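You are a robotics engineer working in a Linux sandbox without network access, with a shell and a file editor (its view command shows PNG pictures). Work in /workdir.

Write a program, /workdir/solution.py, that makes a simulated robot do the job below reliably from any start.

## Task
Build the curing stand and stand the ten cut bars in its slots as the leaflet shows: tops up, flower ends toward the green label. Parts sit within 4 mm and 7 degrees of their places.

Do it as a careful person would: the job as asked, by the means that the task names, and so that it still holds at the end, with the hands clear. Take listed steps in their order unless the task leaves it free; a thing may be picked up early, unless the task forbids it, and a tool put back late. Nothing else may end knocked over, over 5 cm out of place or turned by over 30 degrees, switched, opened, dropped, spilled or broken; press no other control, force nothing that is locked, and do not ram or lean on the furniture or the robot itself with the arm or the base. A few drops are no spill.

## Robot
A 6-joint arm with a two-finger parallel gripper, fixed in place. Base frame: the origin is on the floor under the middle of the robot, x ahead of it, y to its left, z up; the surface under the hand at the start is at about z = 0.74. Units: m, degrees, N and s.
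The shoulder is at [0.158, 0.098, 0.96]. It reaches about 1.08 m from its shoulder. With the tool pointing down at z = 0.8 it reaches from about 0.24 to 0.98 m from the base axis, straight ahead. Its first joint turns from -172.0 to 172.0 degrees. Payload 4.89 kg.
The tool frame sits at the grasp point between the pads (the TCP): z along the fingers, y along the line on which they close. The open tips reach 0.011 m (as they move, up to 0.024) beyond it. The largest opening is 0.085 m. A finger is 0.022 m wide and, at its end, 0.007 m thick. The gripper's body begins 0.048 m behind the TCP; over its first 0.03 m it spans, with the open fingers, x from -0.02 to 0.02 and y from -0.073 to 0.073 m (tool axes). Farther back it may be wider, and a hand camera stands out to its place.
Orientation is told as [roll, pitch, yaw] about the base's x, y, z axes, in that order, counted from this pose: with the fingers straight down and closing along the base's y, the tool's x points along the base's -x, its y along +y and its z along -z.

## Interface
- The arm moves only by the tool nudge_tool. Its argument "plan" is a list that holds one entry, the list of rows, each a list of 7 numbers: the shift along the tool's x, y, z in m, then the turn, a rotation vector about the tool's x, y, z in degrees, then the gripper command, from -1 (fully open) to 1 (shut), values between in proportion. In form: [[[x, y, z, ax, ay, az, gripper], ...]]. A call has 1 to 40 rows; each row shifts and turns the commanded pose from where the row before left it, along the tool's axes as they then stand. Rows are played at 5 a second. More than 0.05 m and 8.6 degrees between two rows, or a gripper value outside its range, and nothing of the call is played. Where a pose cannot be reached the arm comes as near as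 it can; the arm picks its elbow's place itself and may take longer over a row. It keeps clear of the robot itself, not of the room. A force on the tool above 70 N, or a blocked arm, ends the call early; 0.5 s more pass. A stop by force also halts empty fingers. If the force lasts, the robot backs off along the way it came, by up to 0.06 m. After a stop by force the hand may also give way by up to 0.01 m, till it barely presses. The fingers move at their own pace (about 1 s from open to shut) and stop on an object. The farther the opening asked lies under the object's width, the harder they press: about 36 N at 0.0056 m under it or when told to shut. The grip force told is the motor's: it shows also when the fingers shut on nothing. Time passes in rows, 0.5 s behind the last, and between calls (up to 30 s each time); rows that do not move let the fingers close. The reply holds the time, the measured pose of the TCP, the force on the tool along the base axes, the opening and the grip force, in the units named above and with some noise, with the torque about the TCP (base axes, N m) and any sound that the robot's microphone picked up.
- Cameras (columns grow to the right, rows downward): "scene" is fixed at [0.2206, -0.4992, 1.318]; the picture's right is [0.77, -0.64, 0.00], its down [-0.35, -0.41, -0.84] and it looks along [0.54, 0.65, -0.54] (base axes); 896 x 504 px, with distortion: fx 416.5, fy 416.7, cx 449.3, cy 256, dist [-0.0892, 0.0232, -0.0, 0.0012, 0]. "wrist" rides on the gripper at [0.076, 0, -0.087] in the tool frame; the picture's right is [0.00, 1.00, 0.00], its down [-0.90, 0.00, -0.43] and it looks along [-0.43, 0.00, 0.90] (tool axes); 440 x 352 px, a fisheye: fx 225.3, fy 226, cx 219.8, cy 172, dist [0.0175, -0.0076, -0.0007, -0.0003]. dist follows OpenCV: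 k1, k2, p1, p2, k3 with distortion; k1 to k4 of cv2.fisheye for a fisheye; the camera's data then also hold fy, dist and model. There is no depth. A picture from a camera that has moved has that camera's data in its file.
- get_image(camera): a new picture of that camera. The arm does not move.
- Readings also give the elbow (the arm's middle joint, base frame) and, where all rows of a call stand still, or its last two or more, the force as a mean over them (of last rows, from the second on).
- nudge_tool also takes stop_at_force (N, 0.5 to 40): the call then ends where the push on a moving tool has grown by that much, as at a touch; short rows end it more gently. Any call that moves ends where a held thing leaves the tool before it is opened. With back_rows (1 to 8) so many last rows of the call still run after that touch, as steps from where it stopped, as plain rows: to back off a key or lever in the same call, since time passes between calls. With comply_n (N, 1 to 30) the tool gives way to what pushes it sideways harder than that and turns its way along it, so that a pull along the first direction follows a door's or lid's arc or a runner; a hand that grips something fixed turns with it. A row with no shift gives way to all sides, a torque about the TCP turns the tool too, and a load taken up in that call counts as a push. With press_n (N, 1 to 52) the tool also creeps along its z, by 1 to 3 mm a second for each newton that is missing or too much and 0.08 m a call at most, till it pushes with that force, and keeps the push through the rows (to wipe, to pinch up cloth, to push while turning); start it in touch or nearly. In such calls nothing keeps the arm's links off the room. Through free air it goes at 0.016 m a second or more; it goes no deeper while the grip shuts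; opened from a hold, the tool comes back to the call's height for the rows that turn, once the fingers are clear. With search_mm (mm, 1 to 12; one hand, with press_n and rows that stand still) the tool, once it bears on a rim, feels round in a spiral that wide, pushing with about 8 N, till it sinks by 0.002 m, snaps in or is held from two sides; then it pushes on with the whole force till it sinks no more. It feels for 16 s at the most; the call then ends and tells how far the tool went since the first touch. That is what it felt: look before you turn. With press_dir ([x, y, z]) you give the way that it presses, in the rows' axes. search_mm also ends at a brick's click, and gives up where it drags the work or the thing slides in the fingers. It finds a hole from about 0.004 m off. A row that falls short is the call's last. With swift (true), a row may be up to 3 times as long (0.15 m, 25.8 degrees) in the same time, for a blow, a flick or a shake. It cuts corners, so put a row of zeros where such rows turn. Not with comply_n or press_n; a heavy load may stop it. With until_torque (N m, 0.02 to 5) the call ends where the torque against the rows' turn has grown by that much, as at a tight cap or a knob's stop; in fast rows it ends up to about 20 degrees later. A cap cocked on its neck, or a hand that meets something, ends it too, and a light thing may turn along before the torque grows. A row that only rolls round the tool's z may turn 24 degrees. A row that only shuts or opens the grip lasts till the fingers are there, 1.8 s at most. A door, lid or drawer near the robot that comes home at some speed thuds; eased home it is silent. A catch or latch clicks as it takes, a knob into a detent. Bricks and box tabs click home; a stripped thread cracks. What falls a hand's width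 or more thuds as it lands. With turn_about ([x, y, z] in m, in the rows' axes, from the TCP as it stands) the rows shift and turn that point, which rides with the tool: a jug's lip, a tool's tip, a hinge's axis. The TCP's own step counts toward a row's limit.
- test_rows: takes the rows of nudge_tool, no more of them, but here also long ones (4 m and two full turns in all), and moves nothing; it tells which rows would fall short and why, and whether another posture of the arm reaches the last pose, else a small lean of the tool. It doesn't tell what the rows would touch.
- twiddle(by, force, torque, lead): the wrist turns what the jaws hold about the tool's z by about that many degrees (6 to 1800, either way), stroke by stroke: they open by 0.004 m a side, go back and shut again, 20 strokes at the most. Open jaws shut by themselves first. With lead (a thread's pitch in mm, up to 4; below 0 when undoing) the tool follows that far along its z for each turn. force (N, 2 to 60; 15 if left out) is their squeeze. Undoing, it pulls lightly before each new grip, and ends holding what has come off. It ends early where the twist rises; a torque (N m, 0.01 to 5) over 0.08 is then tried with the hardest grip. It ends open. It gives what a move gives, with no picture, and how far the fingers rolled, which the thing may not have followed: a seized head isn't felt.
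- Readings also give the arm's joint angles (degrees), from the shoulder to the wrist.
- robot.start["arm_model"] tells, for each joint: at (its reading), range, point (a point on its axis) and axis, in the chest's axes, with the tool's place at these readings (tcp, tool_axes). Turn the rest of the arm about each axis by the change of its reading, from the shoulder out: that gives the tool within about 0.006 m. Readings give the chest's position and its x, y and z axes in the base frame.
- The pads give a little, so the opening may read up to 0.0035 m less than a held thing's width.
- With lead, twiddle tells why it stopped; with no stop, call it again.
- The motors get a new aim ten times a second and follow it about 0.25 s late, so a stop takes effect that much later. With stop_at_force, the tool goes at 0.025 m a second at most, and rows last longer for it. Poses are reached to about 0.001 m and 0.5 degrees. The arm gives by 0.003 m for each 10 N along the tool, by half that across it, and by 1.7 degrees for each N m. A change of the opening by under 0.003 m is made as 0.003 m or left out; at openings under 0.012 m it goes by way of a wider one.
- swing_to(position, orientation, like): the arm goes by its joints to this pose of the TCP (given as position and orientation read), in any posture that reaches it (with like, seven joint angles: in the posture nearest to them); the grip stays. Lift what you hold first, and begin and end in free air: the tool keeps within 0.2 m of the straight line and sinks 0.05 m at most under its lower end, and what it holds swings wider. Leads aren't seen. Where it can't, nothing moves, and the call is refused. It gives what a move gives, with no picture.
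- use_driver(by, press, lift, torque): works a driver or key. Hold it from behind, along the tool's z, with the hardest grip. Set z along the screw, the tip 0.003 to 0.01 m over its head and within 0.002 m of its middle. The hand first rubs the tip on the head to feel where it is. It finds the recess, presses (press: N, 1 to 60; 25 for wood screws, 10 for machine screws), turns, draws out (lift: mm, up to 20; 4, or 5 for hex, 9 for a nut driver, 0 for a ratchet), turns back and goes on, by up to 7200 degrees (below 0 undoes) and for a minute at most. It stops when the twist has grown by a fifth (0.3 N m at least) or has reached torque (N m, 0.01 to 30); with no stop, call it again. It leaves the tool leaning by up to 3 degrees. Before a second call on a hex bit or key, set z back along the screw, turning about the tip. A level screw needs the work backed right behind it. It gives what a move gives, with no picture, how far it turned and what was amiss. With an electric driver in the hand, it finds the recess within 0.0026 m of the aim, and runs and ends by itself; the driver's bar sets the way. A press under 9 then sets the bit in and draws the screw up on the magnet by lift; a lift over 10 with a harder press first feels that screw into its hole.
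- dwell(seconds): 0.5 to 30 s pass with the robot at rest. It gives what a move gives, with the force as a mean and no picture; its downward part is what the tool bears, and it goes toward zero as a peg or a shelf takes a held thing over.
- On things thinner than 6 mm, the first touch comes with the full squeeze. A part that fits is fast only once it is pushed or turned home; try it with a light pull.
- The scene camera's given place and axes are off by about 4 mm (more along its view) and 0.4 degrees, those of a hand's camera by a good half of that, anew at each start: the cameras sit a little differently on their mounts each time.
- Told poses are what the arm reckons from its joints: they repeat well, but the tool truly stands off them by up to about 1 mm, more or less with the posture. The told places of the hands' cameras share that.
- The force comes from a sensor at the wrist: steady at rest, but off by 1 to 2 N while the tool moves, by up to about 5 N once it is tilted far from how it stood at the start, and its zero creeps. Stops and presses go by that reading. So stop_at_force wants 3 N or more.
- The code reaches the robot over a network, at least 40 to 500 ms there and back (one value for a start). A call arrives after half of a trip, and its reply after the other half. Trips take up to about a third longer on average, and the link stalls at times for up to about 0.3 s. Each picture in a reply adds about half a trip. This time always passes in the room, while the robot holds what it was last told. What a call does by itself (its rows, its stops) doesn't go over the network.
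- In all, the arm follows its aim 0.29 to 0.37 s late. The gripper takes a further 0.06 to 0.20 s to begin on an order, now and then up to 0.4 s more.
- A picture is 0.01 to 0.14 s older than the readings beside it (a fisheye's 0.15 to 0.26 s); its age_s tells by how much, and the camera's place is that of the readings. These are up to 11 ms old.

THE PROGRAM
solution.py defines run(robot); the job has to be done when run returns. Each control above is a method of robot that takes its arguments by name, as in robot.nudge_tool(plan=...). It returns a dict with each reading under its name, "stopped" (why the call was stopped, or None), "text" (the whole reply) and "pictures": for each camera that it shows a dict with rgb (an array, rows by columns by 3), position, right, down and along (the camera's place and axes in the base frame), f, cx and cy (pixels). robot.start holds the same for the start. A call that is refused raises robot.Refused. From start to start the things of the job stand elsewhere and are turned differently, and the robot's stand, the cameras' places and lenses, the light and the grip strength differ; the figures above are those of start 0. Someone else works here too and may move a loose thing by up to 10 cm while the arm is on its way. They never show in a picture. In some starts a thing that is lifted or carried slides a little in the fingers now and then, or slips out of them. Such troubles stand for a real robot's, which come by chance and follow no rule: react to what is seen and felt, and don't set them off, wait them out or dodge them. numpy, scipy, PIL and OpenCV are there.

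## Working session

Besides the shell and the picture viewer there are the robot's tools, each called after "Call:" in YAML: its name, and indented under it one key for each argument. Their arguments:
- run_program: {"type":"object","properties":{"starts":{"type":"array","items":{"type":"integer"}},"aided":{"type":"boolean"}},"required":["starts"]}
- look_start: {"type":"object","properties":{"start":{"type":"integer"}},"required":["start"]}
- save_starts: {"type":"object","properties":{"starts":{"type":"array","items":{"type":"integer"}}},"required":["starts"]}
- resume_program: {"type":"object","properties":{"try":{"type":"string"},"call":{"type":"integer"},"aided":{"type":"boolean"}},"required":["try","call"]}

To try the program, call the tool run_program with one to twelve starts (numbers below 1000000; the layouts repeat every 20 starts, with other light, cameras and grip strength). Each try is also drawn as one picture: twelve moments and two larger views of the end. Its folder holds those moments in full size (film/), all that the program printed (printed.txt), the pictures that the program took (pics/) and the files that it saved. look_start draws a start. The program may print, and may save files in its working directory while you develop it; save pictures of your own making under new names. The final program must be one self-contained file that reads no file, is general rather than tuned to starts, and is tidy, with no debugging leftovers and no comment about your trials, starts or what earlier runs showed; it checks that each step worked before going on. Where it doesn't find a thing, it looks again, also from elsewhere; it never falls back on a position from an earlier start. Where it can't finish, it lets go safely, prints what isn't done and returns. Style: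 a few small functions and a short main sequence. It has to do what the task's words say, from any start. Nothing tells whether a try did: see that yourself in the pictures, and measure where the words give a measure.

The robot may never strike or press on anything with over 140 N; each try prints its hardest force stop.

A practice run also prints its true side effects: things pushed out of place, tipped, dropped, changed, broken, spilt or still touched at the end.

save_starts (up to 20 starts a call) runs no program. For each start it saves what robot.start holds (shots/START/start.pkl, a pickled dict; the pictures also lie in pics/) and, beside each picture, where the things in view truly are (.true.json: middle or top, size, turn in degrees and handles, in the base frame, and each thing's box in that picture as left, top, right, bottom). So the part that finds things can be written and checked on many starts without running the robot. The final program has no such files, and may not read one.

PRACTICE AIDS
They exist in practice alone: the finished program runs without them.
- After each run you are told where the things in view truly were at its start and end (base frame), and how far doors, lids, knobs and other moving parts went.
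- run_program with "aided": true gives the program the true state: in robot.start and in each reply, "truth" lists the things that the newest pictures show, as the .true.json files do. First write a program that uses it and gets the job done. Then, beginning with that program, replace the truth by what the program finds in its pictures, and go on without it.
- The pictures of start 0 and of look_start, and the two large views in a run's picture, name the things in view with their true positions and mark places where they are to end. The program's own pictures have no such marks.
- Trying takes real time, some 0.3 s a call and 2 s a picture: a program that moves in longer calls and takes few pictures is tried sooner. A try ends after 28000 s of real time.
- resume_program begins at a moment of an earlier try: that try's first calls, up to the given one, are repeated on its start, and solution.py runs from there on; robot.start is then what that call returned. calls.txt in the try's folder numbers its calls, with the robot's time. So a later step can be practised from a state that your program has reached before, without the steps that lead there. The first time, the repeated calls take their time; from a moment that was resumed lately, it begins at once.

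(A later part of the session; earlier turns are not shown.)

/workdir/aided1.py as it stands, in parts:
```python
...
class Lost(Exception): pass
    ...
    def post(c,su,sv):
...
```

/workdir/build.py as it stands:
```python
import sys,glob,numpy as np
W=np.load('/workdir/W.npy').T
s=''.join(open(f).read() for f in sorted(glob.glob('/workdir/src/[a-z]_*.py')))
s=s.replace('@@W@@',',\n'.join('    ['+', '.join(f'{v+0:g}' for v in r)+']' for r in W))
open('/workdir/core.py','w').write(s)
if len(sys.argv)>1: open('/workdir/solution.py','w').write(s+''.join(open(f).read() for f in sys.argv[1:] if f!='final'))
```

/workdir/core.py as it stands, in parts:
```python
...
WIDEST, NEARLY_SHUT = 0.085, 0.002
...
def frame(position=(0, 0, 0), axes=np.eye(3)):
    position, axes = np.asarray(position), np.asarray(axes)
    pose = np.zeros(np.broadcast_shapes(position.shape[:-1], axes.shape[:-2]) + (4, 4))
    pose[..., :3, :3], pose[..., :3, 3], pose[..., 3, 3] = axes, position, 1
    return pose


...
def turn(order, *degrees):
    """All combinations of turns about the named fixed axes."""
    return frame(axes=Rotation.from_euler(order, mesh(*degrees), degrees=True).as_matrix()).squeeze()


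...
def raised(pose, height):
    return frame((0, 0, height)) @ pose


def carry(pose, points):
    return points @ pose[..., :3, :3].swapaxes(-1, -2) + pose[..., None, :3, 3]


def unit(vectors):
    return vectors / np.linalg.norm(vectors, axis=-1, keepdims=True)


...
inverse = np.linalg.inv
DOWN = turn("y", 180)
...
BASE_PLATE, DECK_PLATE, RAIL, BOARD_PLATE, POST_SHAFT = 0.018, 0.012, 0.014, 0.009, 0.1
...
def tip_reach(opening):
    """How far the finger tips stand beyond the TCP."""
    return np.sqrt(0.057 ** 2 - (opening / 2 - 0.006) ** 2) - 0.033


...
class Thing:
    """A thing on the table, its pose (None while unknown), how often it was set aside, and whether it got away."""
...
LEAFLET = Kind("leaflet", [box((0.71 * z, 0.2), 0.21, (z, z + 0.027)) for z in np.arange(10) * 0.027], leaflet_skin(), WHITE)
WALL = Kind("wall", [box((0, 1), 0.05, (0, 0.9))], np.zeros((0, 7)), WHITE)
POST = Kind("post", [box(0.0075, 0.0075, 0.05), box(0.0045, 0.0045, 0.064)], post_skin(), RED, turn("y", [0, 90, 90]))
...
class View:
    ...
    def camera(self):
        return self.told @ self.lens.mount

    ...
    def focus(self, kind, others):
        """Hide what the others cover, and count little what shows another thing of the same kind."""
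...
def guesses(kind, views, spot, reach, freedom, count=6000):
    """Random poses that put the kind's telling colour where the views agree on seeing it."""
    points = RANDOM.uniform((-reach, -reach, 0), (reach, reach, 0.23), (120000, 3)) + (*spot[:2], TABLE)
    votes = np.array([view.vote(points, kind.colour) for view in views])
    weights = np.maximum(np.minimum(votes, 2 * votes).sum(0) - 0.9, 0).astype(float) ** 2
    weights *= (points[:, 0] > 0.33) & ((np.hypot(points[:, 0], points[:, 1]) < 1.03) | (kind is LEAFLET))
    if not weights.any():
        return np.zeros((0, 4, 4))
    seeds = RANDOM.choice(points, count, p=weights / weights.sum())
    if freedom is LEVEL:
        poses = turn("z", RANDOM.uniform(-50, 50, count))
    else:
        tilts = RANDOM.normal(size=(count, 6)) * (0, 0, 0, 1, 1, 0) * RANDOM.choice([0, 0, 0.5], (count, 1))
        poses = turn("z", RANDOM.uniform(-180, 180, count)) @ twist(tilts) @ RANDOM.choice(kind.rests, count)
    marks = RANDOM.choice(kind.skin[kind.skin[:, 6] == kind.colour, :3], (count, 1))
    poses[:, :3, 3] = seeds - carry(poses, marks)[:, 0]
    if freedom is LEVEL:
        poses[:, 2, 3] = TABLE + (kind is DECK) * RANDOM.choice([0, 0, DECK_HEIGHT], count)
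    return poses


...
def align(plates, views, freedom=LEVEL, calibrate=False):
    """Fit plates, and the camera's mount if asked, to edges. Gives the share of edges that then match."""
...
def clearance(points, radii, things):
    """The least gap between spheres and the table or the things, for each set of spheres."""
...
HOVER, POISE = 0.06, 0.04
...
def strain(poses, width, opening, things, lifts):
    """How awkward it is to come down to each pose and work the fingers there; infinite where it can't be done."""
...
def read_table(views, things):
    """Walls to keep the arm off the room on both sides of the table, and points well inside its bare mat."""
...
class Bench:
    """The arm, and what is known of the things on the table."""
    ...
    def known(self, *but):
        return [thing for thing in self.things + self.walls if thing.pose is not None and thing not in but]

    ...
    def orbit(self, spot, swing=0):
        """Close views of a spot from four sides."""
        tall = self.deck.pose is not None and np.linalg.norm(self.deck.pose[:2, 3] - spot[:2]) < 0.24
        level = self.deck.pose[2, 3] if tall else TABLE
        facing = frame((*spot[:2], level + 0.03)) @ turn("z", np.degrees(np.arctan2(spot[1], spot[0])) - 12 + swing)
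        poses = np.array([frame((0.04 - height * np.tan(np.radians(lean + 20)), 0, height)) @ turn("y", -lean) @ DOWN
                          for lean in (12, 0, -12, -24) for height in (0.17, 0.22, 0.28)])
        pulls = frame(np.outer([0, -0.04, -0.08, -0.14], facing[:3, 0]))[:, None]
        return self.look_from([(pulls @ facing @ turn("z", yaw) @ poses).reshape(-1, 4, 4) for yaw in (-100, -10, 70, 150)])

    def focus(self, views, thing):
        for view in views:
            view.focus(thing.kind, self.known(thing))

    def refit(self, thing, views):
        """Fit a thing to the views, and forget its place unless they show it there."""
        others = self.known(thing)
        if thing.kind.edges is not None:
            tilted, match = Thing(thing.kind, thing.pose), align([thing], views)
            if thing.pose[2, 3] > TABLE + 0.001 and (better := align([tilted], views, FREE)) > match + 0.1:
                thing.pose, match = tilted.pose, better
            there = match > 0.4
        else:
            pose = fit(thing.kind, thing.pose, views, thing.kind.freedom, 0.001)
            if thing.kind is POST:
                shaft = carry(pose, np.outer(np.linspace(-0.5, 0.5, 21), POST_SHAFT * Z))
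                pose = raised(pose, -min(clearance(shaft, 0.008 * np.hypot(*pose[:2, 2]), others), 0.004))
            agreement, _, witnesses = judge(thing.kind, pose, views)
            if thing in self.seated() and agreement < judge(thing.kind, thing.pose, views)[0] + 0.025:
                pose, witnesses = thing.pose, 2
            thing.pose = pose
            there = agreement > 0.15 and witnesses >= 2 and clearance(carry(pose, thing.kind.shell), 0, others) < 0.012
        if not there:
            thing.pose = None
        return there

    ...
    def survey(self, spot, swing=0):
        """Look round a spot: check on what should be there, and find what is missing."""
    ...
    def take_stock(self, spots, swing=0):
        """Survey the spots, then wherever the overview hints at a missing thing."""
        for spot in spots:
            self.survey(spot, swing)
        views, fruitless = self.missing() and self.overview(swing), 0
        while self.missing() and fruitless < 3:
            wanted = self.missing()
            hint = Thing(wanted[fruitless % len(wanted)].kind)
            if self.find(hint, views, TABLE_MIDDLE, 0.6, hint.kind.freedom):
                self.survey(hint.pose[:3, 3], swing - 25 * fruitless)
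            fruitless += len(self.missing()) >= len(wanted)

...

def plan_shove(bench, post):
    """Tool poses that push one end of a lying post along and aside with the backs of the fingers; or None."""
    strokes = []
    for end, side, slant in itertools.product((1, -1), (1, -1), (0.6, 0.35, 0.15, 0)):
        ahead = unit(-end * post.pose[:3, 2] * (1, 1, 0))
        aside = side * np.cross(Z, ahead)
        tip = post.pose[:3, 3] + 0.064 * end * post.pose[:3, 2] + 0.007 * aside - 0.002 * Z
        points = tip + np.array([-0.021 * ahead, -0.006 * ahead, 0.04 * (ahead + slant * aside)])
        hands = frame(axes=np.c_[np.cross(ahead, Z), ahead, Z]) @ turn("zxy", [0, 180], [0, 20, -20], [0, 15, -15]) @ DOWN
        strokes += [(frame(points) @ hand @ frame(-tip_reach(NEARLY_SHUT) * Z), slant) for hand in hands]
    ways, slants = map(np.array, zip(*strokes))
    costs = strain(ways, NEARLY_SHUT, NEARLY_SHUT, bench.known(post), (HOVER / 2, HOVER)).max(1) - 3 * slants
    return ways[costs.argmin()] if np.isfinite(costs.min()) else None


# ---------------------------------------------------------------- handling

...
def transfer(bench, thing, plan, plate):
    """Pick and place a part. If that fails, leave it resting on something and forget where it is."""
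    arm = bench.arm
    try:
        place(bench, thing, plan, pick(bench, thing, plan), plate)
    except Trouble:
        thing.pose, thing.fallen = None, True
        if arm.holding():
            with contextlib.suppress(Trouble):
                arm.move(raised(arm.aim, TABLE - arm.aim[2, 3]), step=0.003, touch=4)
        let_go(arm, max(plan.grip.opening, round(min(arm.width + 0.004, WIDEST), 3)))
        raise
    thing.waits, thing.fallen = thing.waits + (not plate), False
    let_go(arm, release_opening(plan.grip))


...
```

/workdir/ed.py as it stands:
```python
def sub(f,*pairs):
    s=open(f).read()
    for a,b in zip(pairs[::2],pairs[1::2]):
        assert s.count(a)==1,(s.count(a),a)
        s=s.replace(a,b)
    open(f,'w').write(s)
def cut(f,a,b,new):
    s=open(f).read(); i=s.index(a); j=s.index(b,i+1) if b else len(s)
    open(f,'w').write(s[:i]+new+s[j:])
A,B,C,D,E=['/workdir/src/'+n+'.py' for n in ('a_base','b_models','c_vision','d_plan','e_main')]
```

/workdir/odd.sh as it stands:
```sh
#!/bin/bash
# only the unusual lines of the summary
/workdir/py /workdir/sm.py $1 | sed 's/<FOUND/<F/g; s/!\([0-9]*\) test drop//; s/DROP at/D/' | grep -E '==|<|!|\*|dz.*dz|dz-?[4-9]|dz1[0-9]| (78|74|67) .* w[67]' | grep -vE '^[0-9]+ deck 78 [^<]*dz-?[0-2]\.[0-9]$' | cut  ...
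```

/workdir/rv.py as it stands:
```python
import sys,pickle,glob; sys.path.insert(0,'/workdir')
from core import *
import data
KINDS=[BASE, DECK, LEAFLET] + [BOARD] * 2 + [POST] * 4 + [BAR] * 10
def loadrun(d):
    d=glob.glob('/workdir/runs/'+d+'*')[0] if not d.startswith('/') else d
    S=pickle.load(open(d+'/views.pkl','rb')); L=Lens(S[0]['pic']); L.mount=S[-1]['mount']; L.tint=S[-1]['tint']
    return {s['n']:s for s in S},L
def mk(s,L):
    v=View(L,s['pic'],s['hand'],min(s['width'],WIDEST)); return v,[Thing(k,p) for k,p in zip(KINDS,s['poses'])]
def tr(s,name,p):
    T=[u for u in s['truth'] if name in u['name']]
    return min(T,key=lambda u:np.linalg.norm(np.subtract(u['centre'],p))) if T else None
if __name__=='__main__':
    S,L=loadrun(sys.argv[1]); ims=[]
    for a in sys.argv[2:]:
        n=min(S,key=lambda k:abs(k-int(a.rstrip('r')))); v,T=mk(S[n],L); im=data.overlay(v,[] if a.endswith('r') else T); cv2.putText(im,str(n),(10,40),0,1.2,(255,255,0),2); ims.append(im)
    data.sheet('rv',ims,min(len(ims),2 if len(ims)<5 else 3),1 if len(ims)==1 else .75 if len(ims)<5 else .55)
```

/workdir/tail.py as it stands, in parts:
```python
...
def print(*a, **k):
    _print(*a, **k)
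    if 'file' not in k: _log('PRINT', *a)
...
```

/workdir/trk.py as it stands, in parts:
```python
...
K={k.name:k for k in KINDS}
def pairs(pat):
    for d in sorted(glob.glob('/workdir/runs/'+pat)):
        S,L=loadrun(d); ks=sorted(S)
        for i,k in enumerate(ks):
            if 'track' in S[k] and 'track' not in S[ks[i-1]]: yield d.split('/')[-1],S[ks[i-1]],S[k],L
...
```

```bash
cd /workdir && ./odd.sh 020 230
```

```text
== 020_start10
84 bar 40 +49>-40 <SLIDE 18 0> b.94(0.9 0.7) (18.6 0.1 0.4)t1 > (-1.4 0.3 -3.4) r0.9 dz7.9 dz-2.9
110 post 32 -0>+0 <D [ 0.673 -0.242  0.926]>
   <F post(608 -182 749) e(0.6 0.2 1.0) tilt 90>
128 post 22 +16>-75 b.00(1.2 1.6) (1.4 -1.9 -1.6)t1 > (1.4 -2.0 -0.7) r0.0 dz13.9 dz13.6 dz-1.2
144 post 32 -0>+0 <D [ 0.615 -0.223  0.923]>
   <F post(614 -181 750) e(1.1 -0.0 2.4) tilt 90>
162 post 32 +46>-45 b.95(1.5 0.5) (2.1 -1.4 -0.8)t180 > (2.1 -1.4 4.5) r0.0 dz4.1
174 post 32 +1>+0 <D [0.672 0.21  0.929]>
   <F post(612 192 757) e(1.0 0.1 0.4) tilt 90>
204 post 32 +1>+0 <D [0.627 0.196 0.925]>
   <F post(560 110 754) e(0.8 -0.1 -0.0) tilt 97>
243 deck 78 +0>+0 d.93(0.8 0.9) w63.3 <SLIDE 2 3> (0.8 -0.4 2.5)t3 > (1.3 -0.4 0.7) r-2.8 dz0.1
267 bar 40 +44>-45 <SLIDE 3 0> d.58(1.3 0.2) (4.1 -0.2 0.5)t1 > (-0.3 -0.3 -1.4) r0.1 dz-1.5
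282 bar 40 +44>-45 <HEARD thud> <D [0.54  0.218 1.052]>
   <F bar(505 128 761) e(1.0 1.1 1.3) tilt 81>
300 bar 78 +57>+20 w78.1 d.62(-1.3 2.7) (-0.2 0.3 2.9)t3 dz2.6
336 bar 40 +55>-35 d.59(1.5 1.9) (1.3 0.3 0.3)t0 dz5.1
  !357 The stand is built and holds all ten bars. <cpu 72>
== 020_start12
105 post 32 +0>+0 <D [ 0.708 -0.179  0.929]>
   <F post(709 -129 770) e(-0.5 1.0 2.1) tilt 95>
123 post 32 +25>+60 b.85(1.0 0.7) (-1.5 0.6 -1.0)t180 > (-1.5 0.6 1.2) r-0.0 dz15.5 dz1.5
137 post 32 -0>+0 <D [ 0.678 -0.14   0.924]>
   <F post(577 -157 757) e(-0.3 1.4 0.5) tilt 90>
167 post 32 +0>+0 <D [0.732 0.234 0.923]>
   <F post(676 296 758) e(-0.8 1.9 1.2) tilt 90>
197 post 32 -1>+0 <D [0.653 0.185 0.904]>
   <F post(596 180 750) e(-0.1 0.6 2.1) tilt 90>
236 deck 78 +0>+0 d.93(-0.3 1.2) w63.3 <D [0.528 0.071 0.854]>
   <F deck(526 72 753) e(-0.7 1.0 0.0) tilt 0>
323 bar 40 +50>-40 <SLIDE 12 -0> d.88(-0.7 1.3) (11.8 0.6 1.3)t1 > (-0.8 -0.3 -2.8) r0.2 dz-2.3
  !347 The stand is built and holds all ten bars. <cpu 71>
== 020_start9
72 bar 40 +49>-40 <SLIDE 19 -0> b.87(-0.4 -1.2) (19.3 -0.6 1.8)t1 > (-1.9 0.8 -3.1) r1.3 dz9.5 dz-2.3
110 post 32 +0>+0 <D [ 0.79  -0.134  0.904]>
   <F post(900 -285 748) e(-1.0 -0.6 0.1) tilt 90>
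140 post 32 +1>+0 <D [ 0.731 -0.267  0.927]>
   <F post(635 -279 757) e(-0.6 -2.0 0.1) tilt 90>
158 post 32 -15>-75 b.86(0.0 -2.3) (0.2 -0.9 -1.6)t180 > (0.2 -0.9 -0.9) r-0.0 dz9.9 dz-1.5
172 post 32 +0>+0 <SLIDE 16 -4> b.83(0.5 -0.7) (2.6 1.5 15.9)t5 > (2.7 1.5 -0.3) r-0.0 dz13.9 dz14.1 dz13.9 dz13.8 dz14.0 dz13.9 dz13.7 dz13.9 dz13.8 dz13.7 dz13.6 dz13.9 dz14.0 dz13.6 dz13.8 dz13.9 dz0.1
219 post 32 +1>+0 <D [0.77  0.375 0.931]>
  !269 no post can be taken
  !311 no post can be taken
  !349 the hand can't get to where it would see
  !387 the hand can't get to where it would see
  !417 the hand can't get to where it would see
  !417 Not done: posts (1 missing), upper deck (1 missing), upper bars (5 mis <cpu 71>
```

```bash
cd /workdir && cat > /tmp/e.py <<'E'
import sys; sys.path.insert(0,'/workdir')
from ed import *
sub(C,"""    weights *= (points[:, 0] > 0.33) & ((np.hypot(points[:, 0], points[:, 1]) < 1.03) | (kind is LEAFLET))
""","""    weights *= (points[:, 0] > 0.33) & (np.hypot(points[:, 0], points[:, 1]) < {LEAFLET: 2, POST: 1.16}.get(kind, 1.03))
""")
sub(E,"[0, -0.04, -0.08, -0.14], facing","[0, -0.04, -0.08, -0.14, -0.21, -0.28], facing",
"""                self.survey(hint.pose[:3, 3], swing - 25 * fruitless)
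""","""                with contextlib.suppress(Trouble):
                    self.survey(hint.pose[:3, 3], swing - 25 * fruitless)
""")
E
python3 /tmp/e.py; python3 build.py; cat > mkresume.py <<'E'
# mkresume.py RUN CALL -> /tmp/resume.py : dev tail that starts from the logged beliefs
from rv import *
S,L=loadrun(sys.argv[1]); n=int(sys.argv[2]); ns=sorted(S); s=S[min([k for k in ns if k>n]+[ns[-1]])]
V=[mk(S[k],L)[0] for k in ns[:6]]; T=mk(S[ns[18]],L)[1][:5]
for v in V: v.focus(WALL,T)
w,sp=read_table(V,T); l=lambda a: None if a is None else np.round(a,7).tolist()
open('/tmp/resume.py','w').write(f'''
def _first(self, swing=0):
    for t, p in zip(self.things, {[l(p) for p in s['poses']]}):
        t.pose = None if p is None else np.array(p); t.fallen = t.kind is POST and (p is None or abs(p[2][2]) < .9)
    self.lens.mount, self.lens.tint = np.array({l(L.mount)}), np.float32({l(L.tint)})
    self.walls, self.spots = [Thing(WALL, np.array(p)) for p in {[l(t.pose) for t in w]}], np.array({l(sp)})
    self.take_stock([self.base.pose[:3, 3]])
Bench.first_look = _first
''')
E
./py mkresume.py 017_start2 523 && python3 build.py tail.py /tmp/resume.py
```

```text
(no output)
```

Call:
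resume_program:
  try: "017_start2"
  call: 523
  aided: true

```text
start 2: the program ran to its end; ended at 1986 s after 235 calls; force stops 0; side effects: none; picture: runs/021_start2/film.png
truly, at the start (base frame, m): curing stand base middle [0.669, 0.067, 0.756], turned -91.0 degrees; upper deck middle [0.519, 0.058, 0.753], turned -85.0 degrees; cut soap bar middle [0.616, 0.474, 0.788], turned -89.0 degrees; cut soap bar middle [0.616, 0.424, 0.788], turned -89.0 degrees; cut soap bar middle [0.617, 0.374, 0.788], turned -89.0 degrees; cut soap bar middle [0.617, 0.324, 0.788], turned -89.0 degrees; cut soap bar middle [0.618, 0.274, 0.788], turned -89.0 degrees; stand post middle [0.725, 0.415, 0.815], turned -89.0 degrees; stand post middle [0.725, 0.335, 0.815], turned -89.0 degrees; cut soap bar middle [0.589, -0.139, 0.788], turned -90.0 degrees; cut soap bar middle [0.589, -0.189, 0.788], turned -90.0 degrees; cut soap bar middle [0.59, -0.239, 0.788], turned -90.0 degrees; cut soap bar middle [0.59, -0.289, 0.788], turned -90.0 degrees; cut soap bar middle [0.59, -0.339, 0.788], turned -90.0 degrees; stand post middle [0.698, -0.199, 0.815], turned -90.0 degrees; stand post middle [0.698, -0.279, 0.815], turned -90.0 degrees
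truly, at the end (base frame, m): curing stand base middle [0.67, 0.064, 0.756], turned -91.0 degrees; upper deck middle [0.67, 0.063, 0.871], turned -91.0 degrees; cut soap bar middle [0.671, 0.153, 0.908], turned -91.0 degrees; cut soap bar middle [0.671, 0.107, 0.908], turned -91.0 degrees; cut soap bar middle [0.671, 0.062, 0.908], turned -91.0 degrees; cut soap bar middle [0.67, 0.017, 0.908], turned -91.0 degrees; cut soap bar middle [0.67, -0.028, 0.908], turned -91.0 degrees; stand post middle [0.629, 0.192, 0.808], turned -173.0 degrees; stand post middle [0.714, 0.191, 0.808], turned -3.0 degrees; cut soap bar middle [0.671, 0.153, 0.796], turned -91.0 degrees; cut soap bar middle [0.672, 0.108, 0.796], turned -91.0 degrees; cut soap bar middle [0.668, -0.026, 0.796], turned -91.0 degrees; cut soap bar middle [0.669, 0.063, 0.796], turned -91.0 degrees; cut soap bar middle [0.668, 0.019, 0.796], turned -91.0 degrees; stand post middle [0.71, -0.065, 0.808], turned -91.0 degrees; stand post middle [0.626, -0.063, 0.808], turned 84.0 degrees
Looking again: the post is not where it was
Looking again: the deck is not where it was
The stand is built and holds all ten bars.
```

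```bash
cd /workdir && ./odd.sh 021 330; grep -B4 "not where" runs/021_start2/log.txt | grep '\[' | cut -c1-170
```

```text
== 021_start2 <NOPLAN 14s post(607 105 749) e(-0.0 -0.6 0.9) tilt 90> <SHOVE [[594, 190, 770], [594, 175, 770], [580, 129, 770]]> dz-9.4! <NOPLAN 14s post(607 80 748) e(-0.4 -1.1 0.2) tilt 90> <SHOVE [[601, 165, 770], [600, 150, 770], [586, 104, 770]]> dz-7.8!
  36 survey [0.586 0.104] 3s missing ['post'] <F post(602 42 748) e(0.1 -1.3 0.2) tilt 90> <NOPLAN 14s post(602 42 748) e(0.1 -1.3 0.2) tilt 90> <SHOVE [[595, 126, 770], [595, 111, 770], [589, 65, 770]]> dz-6.9! <F post(601 -8 749) e(0.3 -2.3 1.1) tilt 90> <NOPLAN 13s post(601 -8 749) e(0.3 -2.3 1.1) tilt 90> <SHOVE [[592, 76, 7
  !89 the post is not where it was <F post(601 -56 749) e(-0.3 -1.0 0.8) tilt 90>
98 post 32 +16>+75 b.39(-1.3 -0.5) (-0.4 0.2 1.0)t1 > (-0.4 0.2 0.8) r0.0 dz14.9 dz1.1
121 deck 78 +0>+0 d.89(0.2 -0.9) w63.1 (0.0 0.5 0.4)t0 dz0.3 d.50(-0.3 -1.3) d.48(-0.4 -1.4)
  !181 the deck is not where it was <F bar(617 371 788) e(-0.7 -1.1 -0.2) tilt 90>
  !235 The stand is built and holds all ten bars. <cpu 107>
[84 1602] choose 1s ('post(601 -56 752) e(0.0 -1.1 3.6) tilt 90', 0.032, '+47/38', '+45/7', [0.629, 0.191, 0.808], 'base')
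[87 1616]   judge post(601 -56 751) e(-0.1 -1.5 3.5) tilt 90 1 [-0.12  1.    0.  ]
[89 1620] PRINT Looking again: the post is not where it was
[174 1832]   align 0.24 1 deck(668 62 871) e(-1.7 -1.4 0.0) tilt 0/0.0 dyaw 0.2
[176 1841]   track 1.6s [-0. -0.  0.] [0. 0. 0.] was (-2.1 -0.1 -0.4) tilt 90 now (-2.1 -0.1 -0.4) tilt 90
[176 1841]   aim (-2.1 -0.1 -0.4) tilt 90 
[178 1848]   touch True dz -0.0 [-0.9, 3.1, 1.2] [-0.37, -0.15, -0.33]
[181 1854] PRINT Looking again: the deck is not where it was
```

```bash
cd /workdir && cat > /tmp/e.py <<'E'
import sys; sys.path.insert(0,'/workdir')
from ed import *
sub(E,'''                shaft = carry(pose, np.outer(np.linspace(-0.5, 0.5, 21), POST_SHAFT * Z))
                pose = raised(pose, -min(clearance(shaft, 0.008 * np.hypot(*pose[:2, 2]), others), 0.004))
''','''                underside = carry(pose, np.outer(np.linspace(-0.5, 0.5, 21), POST_SHAFT * Z)) - 0.008 * np.hypot(*pose[:2, 2]) * Z
                pose = raised(pose, -min(clearance(underside, 0, others), 0.004))
''')
cut(E,'def plan_shove','# ---------------------------------------------------------------- handling','''def plan_shove(bench, post):
    """Tool poses that push a lying post by one end toward the open, with the back of a finger; or None."""
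    others, strokes = bench.known(post), []
    for end, side, slant in itertools.product((1, -1), (1, -1), (0.6, 0.3, 0.15, 0)):
        tip, ahead = carry(post.pose, 0.064 * end * Z)[0], unit(-end * post.pose[:3, 2] * (1, 1, 0))
        aside = side * np.cross(Z, ahead)
        points = tip + 0.007 * aside - 0.002 * Z + [-0.021 * ahead, -0.006 * ahead, 0.05 * (ahead + slant * aside)]
        hands = frame(axes=np.c_[np.cross(ahead, Z), ahead, Z]) @ turn("zxy", [0, 180], [0, 20, -20], [0, 15, -15]) @ DOWN
        gain = 2 * slant + 150 * clearance((tip + 0.17 * ahead + 0.025 * Z)[None], 0.03, others)
        strokes += [(frame(points) @ hand @ frame(-tip_reach(NEARLY_SHUT) * Z), gain) for hand in hands]
    ways, gains = map(np.array, zip(*strokes))
    costs = strain(ways, NEARLY_SHUT, NEARLY_SHUT, others, (HOVER / 2, HOVER)).max(1) - gains
    return ways[costs.argmin()] if np.isfinite(costs.min()) else None


''')
E
python3 /tmp/e.py; python3 build.py; cat > /tmp/t.py <<'E'
import sys; sys.path.insert(0,'/workdir')
from trk import *
R=np.random.default_rng(0); res={0:[],1:[]}
for pat in ('015*','017*','020*','021*'):
  for name,a,b,L in pairs(pat):
    kn,pose,f=b['track']
    if kn=='deck': continue
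    vb,T=mk(b,L); p=vb.camera@pose; pa=mk(a,L)[0].camera@pose
    if T[0].pose is None or T[1].pose is None or (np.abs((inverse(T[0].pose)@p)[:2,3])>(.06,.14)).any(): continue
    k=int(p[2,3]>.9); O=[t for t in T if t.pose is not None and t is not T[k] and np.linalg.norm(t.pose[:3,3]-pa[:3,3])>.005]+[Thing(K[kn],p)]
    vb.focus(T[k].kind,O); ang=R.uniform(0,7); d=R.uniform(.015,.1)
    res[k].append((align([Thing(T[k].kind,T[k].pose)],[vb]),align([Thing(T[k].kind,T[k].pose@frame((d*np.cos(ang),d*np.sin(ang),0)))],[vb])))
for k in res: print(k,len(res[k]),np.round(np.percentile(res[k],[0,5,25,50,75,90,100],axis=0).T,2))
S,L=loadrun('021_start2'); T=mk(S[sorted(S)[4]],L)[1]; b=Bench.__new__(Bench); b.things=T; b.walls=[]; p=min(T[5:9],key=lambda t:9 if t.pose is None else t.pose[2,3]); 
T=mk(S[sorted(S)[3]],L)[1]; b.things=T; p=min(T[5:9],key=lambda t:t.pose[2,3]); print(np.round(plan_shove(b,p)[:,:3,3],3).tolist())
E
./py /tmp/t.py
```

```text
0 102 [[0.35 0.44 0.85 0.9  0.95 0.98 1.  ]
 [0.01 0.07 0.15 0.22 0.35 0.4  0.72]]
1 41 [[0.24 0.38 0.5  0.58 0.62 0.8  0.88]
 [0.   0.02 0.07 0.16 0.34 0.37 0.52]]
[[0.599, 0.02, 0.768], [0.599, 0.035, 0.768], [0.592, 0.091, 0.768]]
```

```bash
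cd /workdir && ls && cat build.py && wc -l src/* && cat src/a_base.py src/b_models.py
```

```text
W.npy
aided1.py
build.py
cal.pkl
cal_proto.py
chaos.py
chaos2.py
core.py
data.py
dbg.py
droptest.py
ed.py
kin.py
lib.py
mklab.py
mkresume.py
odd.sh
pics
plantest.py
py
runs
rv.py
seat.py
shots
sm.py
solution.py
src
start0
tail.py
train.py
trk.py
v
import sys,glob,numpy as np
W=np.load('/workdir/W.npy').T
s=''.join(open(f).read() for f in sorted(glob.glob('/workdir/src/[a-z]_*.py')))
s=s.replace('@@W@@',',\n'.join('    ['+', '.join(f'{v+0:g}' for v in r)+']' for r in W))
open('/workdir/core.py','w').write(s)
if len(sys.argv)>1: open('/workdir/solution.py','w').write(s+''.join(open(f).read() for f in sys.argv[1:] if f!='final'))
  171 src/a_base.py
  145 src/b_models.py
  285 src/c_vision.py
   28 src/collect1.py
  120 src/d_plan.py
  443 src/e_main.py
 1192 total
"""Build the curing stand and stand the ten soap bars in it.

The wrist camera fits shape and colour models of the parts; a planner picks
grasps and routes that clear them; every step is checked by sight and feel.
Poses are 4 x 4 matrices in the base frame, in metres and degrees.
"""
import collections
import contextlib
import functools
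import itertools

import cv2
import numpy as np
from scipy.optimize import least_squares
from scipy.spatial.transform import Rotation
from scipy.special import softmax

TABLE = 0.74
WIDEST, NEARLY_SHUT = 0.085, 0.002
SHOULDER = np.array([0.06, 0.0, 0.96])
UPPER_ARM, FOREARM, WRIST_SIDE, WRIST_LINK, HAND_LENGTH = 0.425, 0.392, 0.134, 0.1, 0.242
X, Y, Z = np.eye(3)
RANDOM = np.random.default_rng(0)


class Trouble(Exception):
    """A step did not go as expected."""


# ---------------------------------------------------------------- geometry

def frame(position=(0, 0, 0), axes=np.eye(3)):
    position, axes = np.asarray(position), np.asarray(axes)
    pose = np.zeros(np.broadcast_shapes(position.shape[:-1], axes.shape[:-2]) + (4, 4))
    pose[..., :3, :3], pose[..., :3, 3], pose[..., 3, 3] = axes, position, 1
    return pose


def mesh(*values):
    """All combinations of the values, as rows."""
    return np.stack(np.meshgrid(*values, indexing="ij"), -1).reshape(-1, len(values))


def turn(order, *degrees):
    """All combinations of turns about the named fixed axes."""
    return frame(axes=Rotation.from_euler(order, mesh(*degrees), degrees=True).as_matrix()).squeeze()


def twist(step):
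    """The pose for a shift and a rotation vector in radians."""
    axes = Rotation.from_rotvec(step[..., 3:].reshape(-1, 3)).as_matrix()
    return frame(step[..., :3], axes.reshape(step.shape[:-1] + (3, 3)))


def raised(pose, height):
    return frame((0, 0, height)) @ pose


def carry(pose, points):
    return points @ pose[..., :3, :3].swapaxes(-1, -2) + pose[..., None, :3, 3]


def unit(vectors):
    return vectors / np.linalg.norm(vectors, axis=-1, keepdims=True)


def apart(a, b):
    """Distance and angle between poses."""
    cosine = ((a[..., :3, :3] * b[..., :3, :3]).sum((-1, -2)) - 1) / 2
    return np.linalg.norm(a[..., :3, 3] - b[..., :3, 3], axis=-1), np.degrees(np.arccos(np.clip(cosine, -1, 1)))


inverse = np.linalg.inv
DOWN = turn("y", 180)


# ---------------------------------------------------------------- the arm

def wrist_axes(position, along):
    """The axes of the first two wrist joints for a tool position and direction."""
    x, y, _ = np.moveaxis(position - HAND_LENGTH * along - SHOULDER, -1, 0)
    swing = np.arctan2(y, x) - np.arcsin(np.minimum(WRIST_SIDE / np.hypot(x, y), 1))
    side = np.stack([-np.sin(swing), np.cos(swing), 0 * swing], -1)
    return side, unit(np.cross(along, side))


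def last_joint(pose):
    out = wrist_axes(pose[..., :3, 3], pose[..., :3, 2])[1]
    return np.arctan2((out * pose[..., :3, 1]).sum(-1), -(out * pose[..., :3, 0]).sum(-1))


def posture(poses, spare=0.0):
    """Whether the arm reaches each pose with some length to spare, and points along its wrist and forearm."""
    position, along = poses[..., :3, 3], poses[..., :3, 2]
    side, out = wrist_axes(position, along)
    wrist = position - HAND_LENGTH * along
    bend = wrist - WRIST_LINK * out
    end = bend - WRIST_SIDE * side
    ahead, span = np.cross(side, Z), np.linalg.norm(end - SHOULDER, axis=-1)
    opposite = np.arccos(np.clip((UPPER_ARM ** 2 + span ** 2 - FOREARM ** 2) / (2 * UPPER_ARM * span), -1, 1))
    rise = np.arctan2(end[..., 2] - SHOULDER[2], ((end - SHOULDER) * ahead).sum(-1)) + opposite
    forearm = unit(end - SHOULDER - UPPER_ARM * (np.cos(rise)[..., None] * ahead + np.sin(rise)[..., None] * Z))
    reached = ((0.22 < span) & (span < UPPER_ARM + FOREARM - 0.004 - spare) & (np.abs((along * side).sum(-1)) < 0.87)
               & (position[..., 0] > 0.3) & (along[..., 2] < -0.2) & (np.abs(last_joint(poses)) < np.radians(171 - 500 * spare)))
    return reached, np.stack([wrist, bend, (bend + end) / 2, end, end - 0.08 * forearm, end - 0.16 * forearm], -2)


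def between(a, b, step):
    """Poses on the straight way from a to b, with the last joint inside its range."""
    for count in itertools.count(int(apart(a, b)[0] / step) + 2):
        position = np.linspace(a[:3, 3], b[:3, 3], count)
        along = unit(np.linspace(a[:3, 2], b[:3, 2], count))
        roll = np.linspace(last_joint(a), last_joint(b), count)[:, None]
        out = wrist_axes(position, along)[1]
        x = -out * np.cos(roll) - np.cross(along, out) * np.sin(roll)
        way = frame(position, np.stack([x, np.cross(along, x), along], -1))
        if apart(way[:-1], way[1:])[1].max() < 8.4:
            return way[1:]


class Arm:
    def __init__(self, robot):
        self.robot, self.opening = robot, WIDEST
        self.note(robot.start)
        self.aim = self.pose

    def note(self, reply):
        self.pose = frame(reply["position"]) @ turn("xyz", *reply["orientation"]) @ DOWN
        self.width = reply["grip_width"]

    def play(self, rows, **options):
        grip = 1 - 2 * self.opening / WIDEST
        try:
            reply = self.robot.nudge_tool(plan=[[[*map(float, row), grip] for row in rows]], **options)
        except self.robot.Refused as refusal:
            raise Trouble(f"the move was refused: {refusal}") from refusal
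        self.note(reply)
        return reply["stopped"]

    def holding(self):
        return self.opening == 0 and self.width > 0.006

    def grip(self, opening):
        if opening != self.opening:
            self.opening = float(opening)
            self.play(np.zeros((1, 6)))

    def move(self, *goals, step=0.035, touch=None):
        """Go through the goals. With touch, stop at that force and tell whether it was felt."""
        way = [self.aim]
        for goal in goals:
            if len(goals) == 1 or not np.allclose(goal, way[-1], atol=1e-4):
                way += [*between(way[-1], goal, step)] + [goal] * (not touch)
        way = np.array(way + way[-1:] * (not touch))
        steps = inverse(way[:-1]) @ way[1:]
        rows = np.c_[steps[:, :3, 3], Rotation.from_matrix(steps[:, :3, :3]).as_rotvec(degrees=True)]
        for first in range(0, len(rows), 40):
            stopped = self.play(rows[first:first + 40], **({"stop_at_force": touch} if touch else {}))
            if stopped:
                break
        distance, angle = apart(self.pose, way[-1])
        self.aim = between(self.pose, way[-1], 1)[0] if distance < 0.0012 and angle < 0.6 else self.pose
        if stopped and "as was asked" in stopped:
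            self.aim = frame(self.pose[:3, 3], way[-1, :3, :3])
            return True
        if stopped or distance > 0.01:
            self.aim = self.pose
            raise Trouble(stopped or "the arm fell short of its goal")
        if self.opening == 0 and not self.holding():
            raise Trouble("the hand is empty")
        return False


# ---------------------------------------------------------------- shapes

MAT, WOOD, CREAM, GREEN, DARK, RED, WHITE = range(7)
HOLES = np.array([(x, y, 0) for x in (0.042, -0.042) for y in (-0.128, 0.128)])
SLOTS = 0.045 * np.arange(-2, 3)[:, None] * Y
BASE_PLATE, DECK_PLATE, RAIL, BOARD_PLATE, POST_SHAFT = 0.018, 0.012, 0.014, 0.009, 0.1
DECK_HEIGHT = BASE_PLATE + POST_SHAFT
LEVEL, FREE = np.array([1, 1, 0, 0, 0, 1]), np.ones(6)


def box(x, y, z):
    """Lower and upper corner; a single number is a half width."""
    return np.array([v if np.ndim(v) else (-v, v) for v in (x, y, z)]).T


def shell(boxes, pitch):
    """Points on the faces of boxes."""
    points = []
    for low, high in boxes:
        grid = mesh(*[np.linspace(a, b, int(np.ceil((b - a) / pitch)) + 1) for a, b in zip(low, high)])
        points.append(grid[((grid == low) | (grid == high)).any(1)])
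    return np.concatenate(points)


def patch(corner, u, v, colour, pitch):
    """Skin samples of a parallelogram, as rows of position, normal times area, and colour."""
    cells = mesh(*[(np.arange(n) + 0.5) / n for n in np.ceil(np.linalg.norm([u, v], axis=1) / pitch - 0.01)])
    return np.c_[corner + cells @ [u, v], np.tile([*np.cross(u, v) / len(cells), colour], (len(cells), 1))]


def moved_skin(poses, skin):
    return np.concatenate([np.c_[carry(pose, skin[:, :3]), skin[:, 3:6] @ pose[:3, :3].T, skin[:, 6]] for pose in poses])


def band(x, y, z, width, colour):
    """A level strip all round a rectangle of these half sizes."""
    half = np.r_[patch((x, -y, z), width * X, (2 * y + width) * Y, colour, 0.005),
                 patch((-x - width, y, z), (2 * x + width) * X, width * Y, colour, 0.005)]
    return moved_skin(turn("z", [0, 180]), half)


def slab_skin(x, y, z, border):
    return np.r_[band(x - border, y - border, z, border, WOOD), band(x + 0.002, y + 0.002, z / 2, 0.022, MAT)]


def bar_skin(pitch=0.003):
    """The flower end points to -x and the ragged green top to +z."""
    def layers(x):
        tops = [[0] * 7, [31, 29, 28, 25, 21.5, 18, 10.5], [36, 40, 42.5, 44, 45.5, 48, 51], [65, 66, 68, 74, 72, 66, 63]]
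        z = [np.interp(x * 1000, [-39, -26, -13, -6, 2, 16, 39], row) / 1000 - 0.038 for row in tops]
        return list(zip(z, z[1:], (DARK, CREAM, GREEN)))

    skin = [patch((-0.039, -0.0125, -0.038), 0.025 * Y, 0.078 * X, DARK, pitch)]
    for x in np.arange(-0.039, 0.038, pitch):
        near, far = layers(x)[2][1], layers(x + pitch)[2][1]
        skin.append(patch((x, -0.0125, near), (pitch, 0, far - near), 0.025 * Y, GREEN, pitch))
        for low, high, colour in layers(x + pitch / 2):
            skin.append(patch((x, -0.0125, low), pitch * X, (high - low) * Z, colour, pitch))
            skin.append(patch((x, 0.0125, low), (high - low) * Z, pitch * X, colour, pitch))
    for end in (-1, 1):
        for low, high, colour in layers(0.039 * end):
            skin.append(patch((0.039 * end, -0.0125 * end, low), 0.025 * end * Y, (high - low) * Z, colour, pitch))
    return np.concatenate(skin)


def post_skin(sides=24):
    outline = [(0, -0.064), (0.003, -0.064), (0.0047, -0.061), (0.0047, -0.05), (0.008, -0.05)]
    outline += [(r, -z) for r, z in outline[::-1]]
    strip = []
    for (r, z), (next_r, next_z) in zip(outline, outline[1:]):
        width = np.pi * (r + next_r) / sides
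        strip.append(patch((r, -width / 2, z), width * Y, (next_r - r, 0, next_z - z), RED, 0.0025))
    return moved_skin(turn("z", np.arange(sides) * 360 / sides), np.concatenate(strip))


def leaflet_skin():
    sheet = frame((0.095, 0, 0.133)) @ turn("y", -54.5)
    return np.r_[moved_skin([sheet], band(0.133, 0.18, 0, 0.03, WHITE)),
                 patch((-0.035, -0.25, 0), 0.03 * X, 0.5 * Y, MAT, 0.005),
                 moved_skin([sheet, frame(0.47 * Y) @ sheet], patch((-0.16, -0.255, 0), 0.15 * X, 0.04 * Y, MAT, 0.005))]


def plate_edges(top):
    """Points where a plate's wood ends, each with the way to the darker side."""
    edges = [(*hole + top * Z + 0.005 * way, *-way) for hole in HOLES for way in turn("z", range(0, 360, 30))[:, :3, 0]]
    for side in (-1, 1):
        edges += [(x, 0.14 * side, top, 0, side, 0) for x in np.linspace(-0.05, 0.05, 16)]
        edges += [(0.055 * side, y, top, side, 0, 0) for y in np.linspace(-0.136, 0.136, 45)]
        edges += [(x, y - 0.0225 + 0.0075 * side, top + RAIL, 0, side, 0) for x in (-0.02, 0.02) for y in SLOTS[1:, 1]]
    return np.array(edges)


def tip_reach(opening):
    """How far the finger tips stand beyond the TCP."""
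    return np.sqrt(0.057 ** 2 - (opening / 2 - 0.006) ** 2) - 0.033


def hand_boxes(opening):
    """The boxes of both fingers, and those of the body with its camera."""
    y, tip = opening / 2, tip_reach(opening)
    finger = np.array([box(0.011, (y, y + 0.007), (tip - 0.038, tip)),
                       box(0.007, (y + 0.007, y + 0.013), (tip - 0.038, tip - 0.006)),
                       box(0.014, (y, y + 0.018), (tip - 0.056, tip - 0.038)),
                       box(0.011, (y + 0.018, y + 0.034), (tip - 0.056, tip - 0.042)),
                       box(0.018, (y / 2 + 0.003, y / 2 + 0.052), (tip - 0.078, tip - 0.056))])
    body = [box(0.02, 0.02, (-0.06, -0.046)), box(0.021, y / 3 + 0.061, (-0.08, -0.056)),
            box(0.038, 0.045, (-0.11, -0.08)), box(0.036, 0.036, (-0.2, -0.11)),
            box((0.038, 0.097), 0.022, (-0.115, -0.075)), box((-0.058, -0.038), 0.022, (-0.115, -0.08))]
    return np.r_[finger, np.sort(finger * (1, -1, 1), axis=1)], np.array(body)


def plate_boxes(top):
    return [box(0.055, 0.14, (0, top)), box(0.049, 0.113, (top, top + RAIL))]


class Kind:
    """Shape and looks of a thing; rests are the ways it may lie after a fall."""

    def __init__(self, name, boxes, skin, colour, rests=None, edges=None):
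        self.name, self.boxes, self.colour, self.rests, self.edges = name, np.array(boxes), colour, rests, edges
        self.skin = RANDOM.permutation(skin).astype(np.float32)
        self.shell, self.corners = shell(self.boxes, 0.01), shell(self.boxes, 9)
        self.freedom = FREE if colour in (RED, GREEN) else LEVEL
        self.radius = np.linalg.norm(self.shell, axis=1).max()


class Thing:
    """A thing on the table, its pose (None while unknown), how often it was set aside, and whether it got away."""

    def __init__(self, kind, pose=None):
        self.kind, self.pose, self.waits, self.fallen = kind, pose, 0, False


BASE = Kind("base", plate_boxes(BASE_PLATE), slab_skin(0.055, 0.14, BASE_PLATE, 0.02), WOOD, edges=plate_edges(BASE_PLATE))
DECK = Kind("deck", plate_boxes(DECK_PLATE), slab_skin(0.055, 0.14, DECK_PLATE, 0.02), WOOD,
            turn("y", [0, 0, 25, 55]), plate_edges(DECK_PLATE))
BOARD = Kind("board", [box(0.11, 0.13, (0, BOARD_PLATE)), box((0.06, 0.09), 0.065, (0, 0.025))],
             slab_skin(0.11, 0.13, BOARD_PLATE, 0.025), WOOD)
LEAFLET = Kind("leaflet", [box((0.71 * z, 0.2), 0.21, (z, z + 0.027)) for z in np.arange(10) * 0.027], leaflet_skin(), WHITE)
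WALL = Kind("wall", [box((0, 1), 0.05, (0, 0.9))], np.zeros((0, 7)), WHITE)
POST = Kind("post", [box(0.0075, 0.0075, 0.05), box(0.0045, 0.0045, 0.064)], post_skin(), RED, turn("y", [0, 90, 90]))
BAR = Kind("bar", [box(0.039, 0.0125, (-0.038, 0.028)), box((-0.016, 0.012), 0.0125, (0.028, 0.036))], bar_skin(), GREEN,
           np.r_[turn("y", [0, 90, -90, -90, 180]), turn("x", [90, -90])])
```

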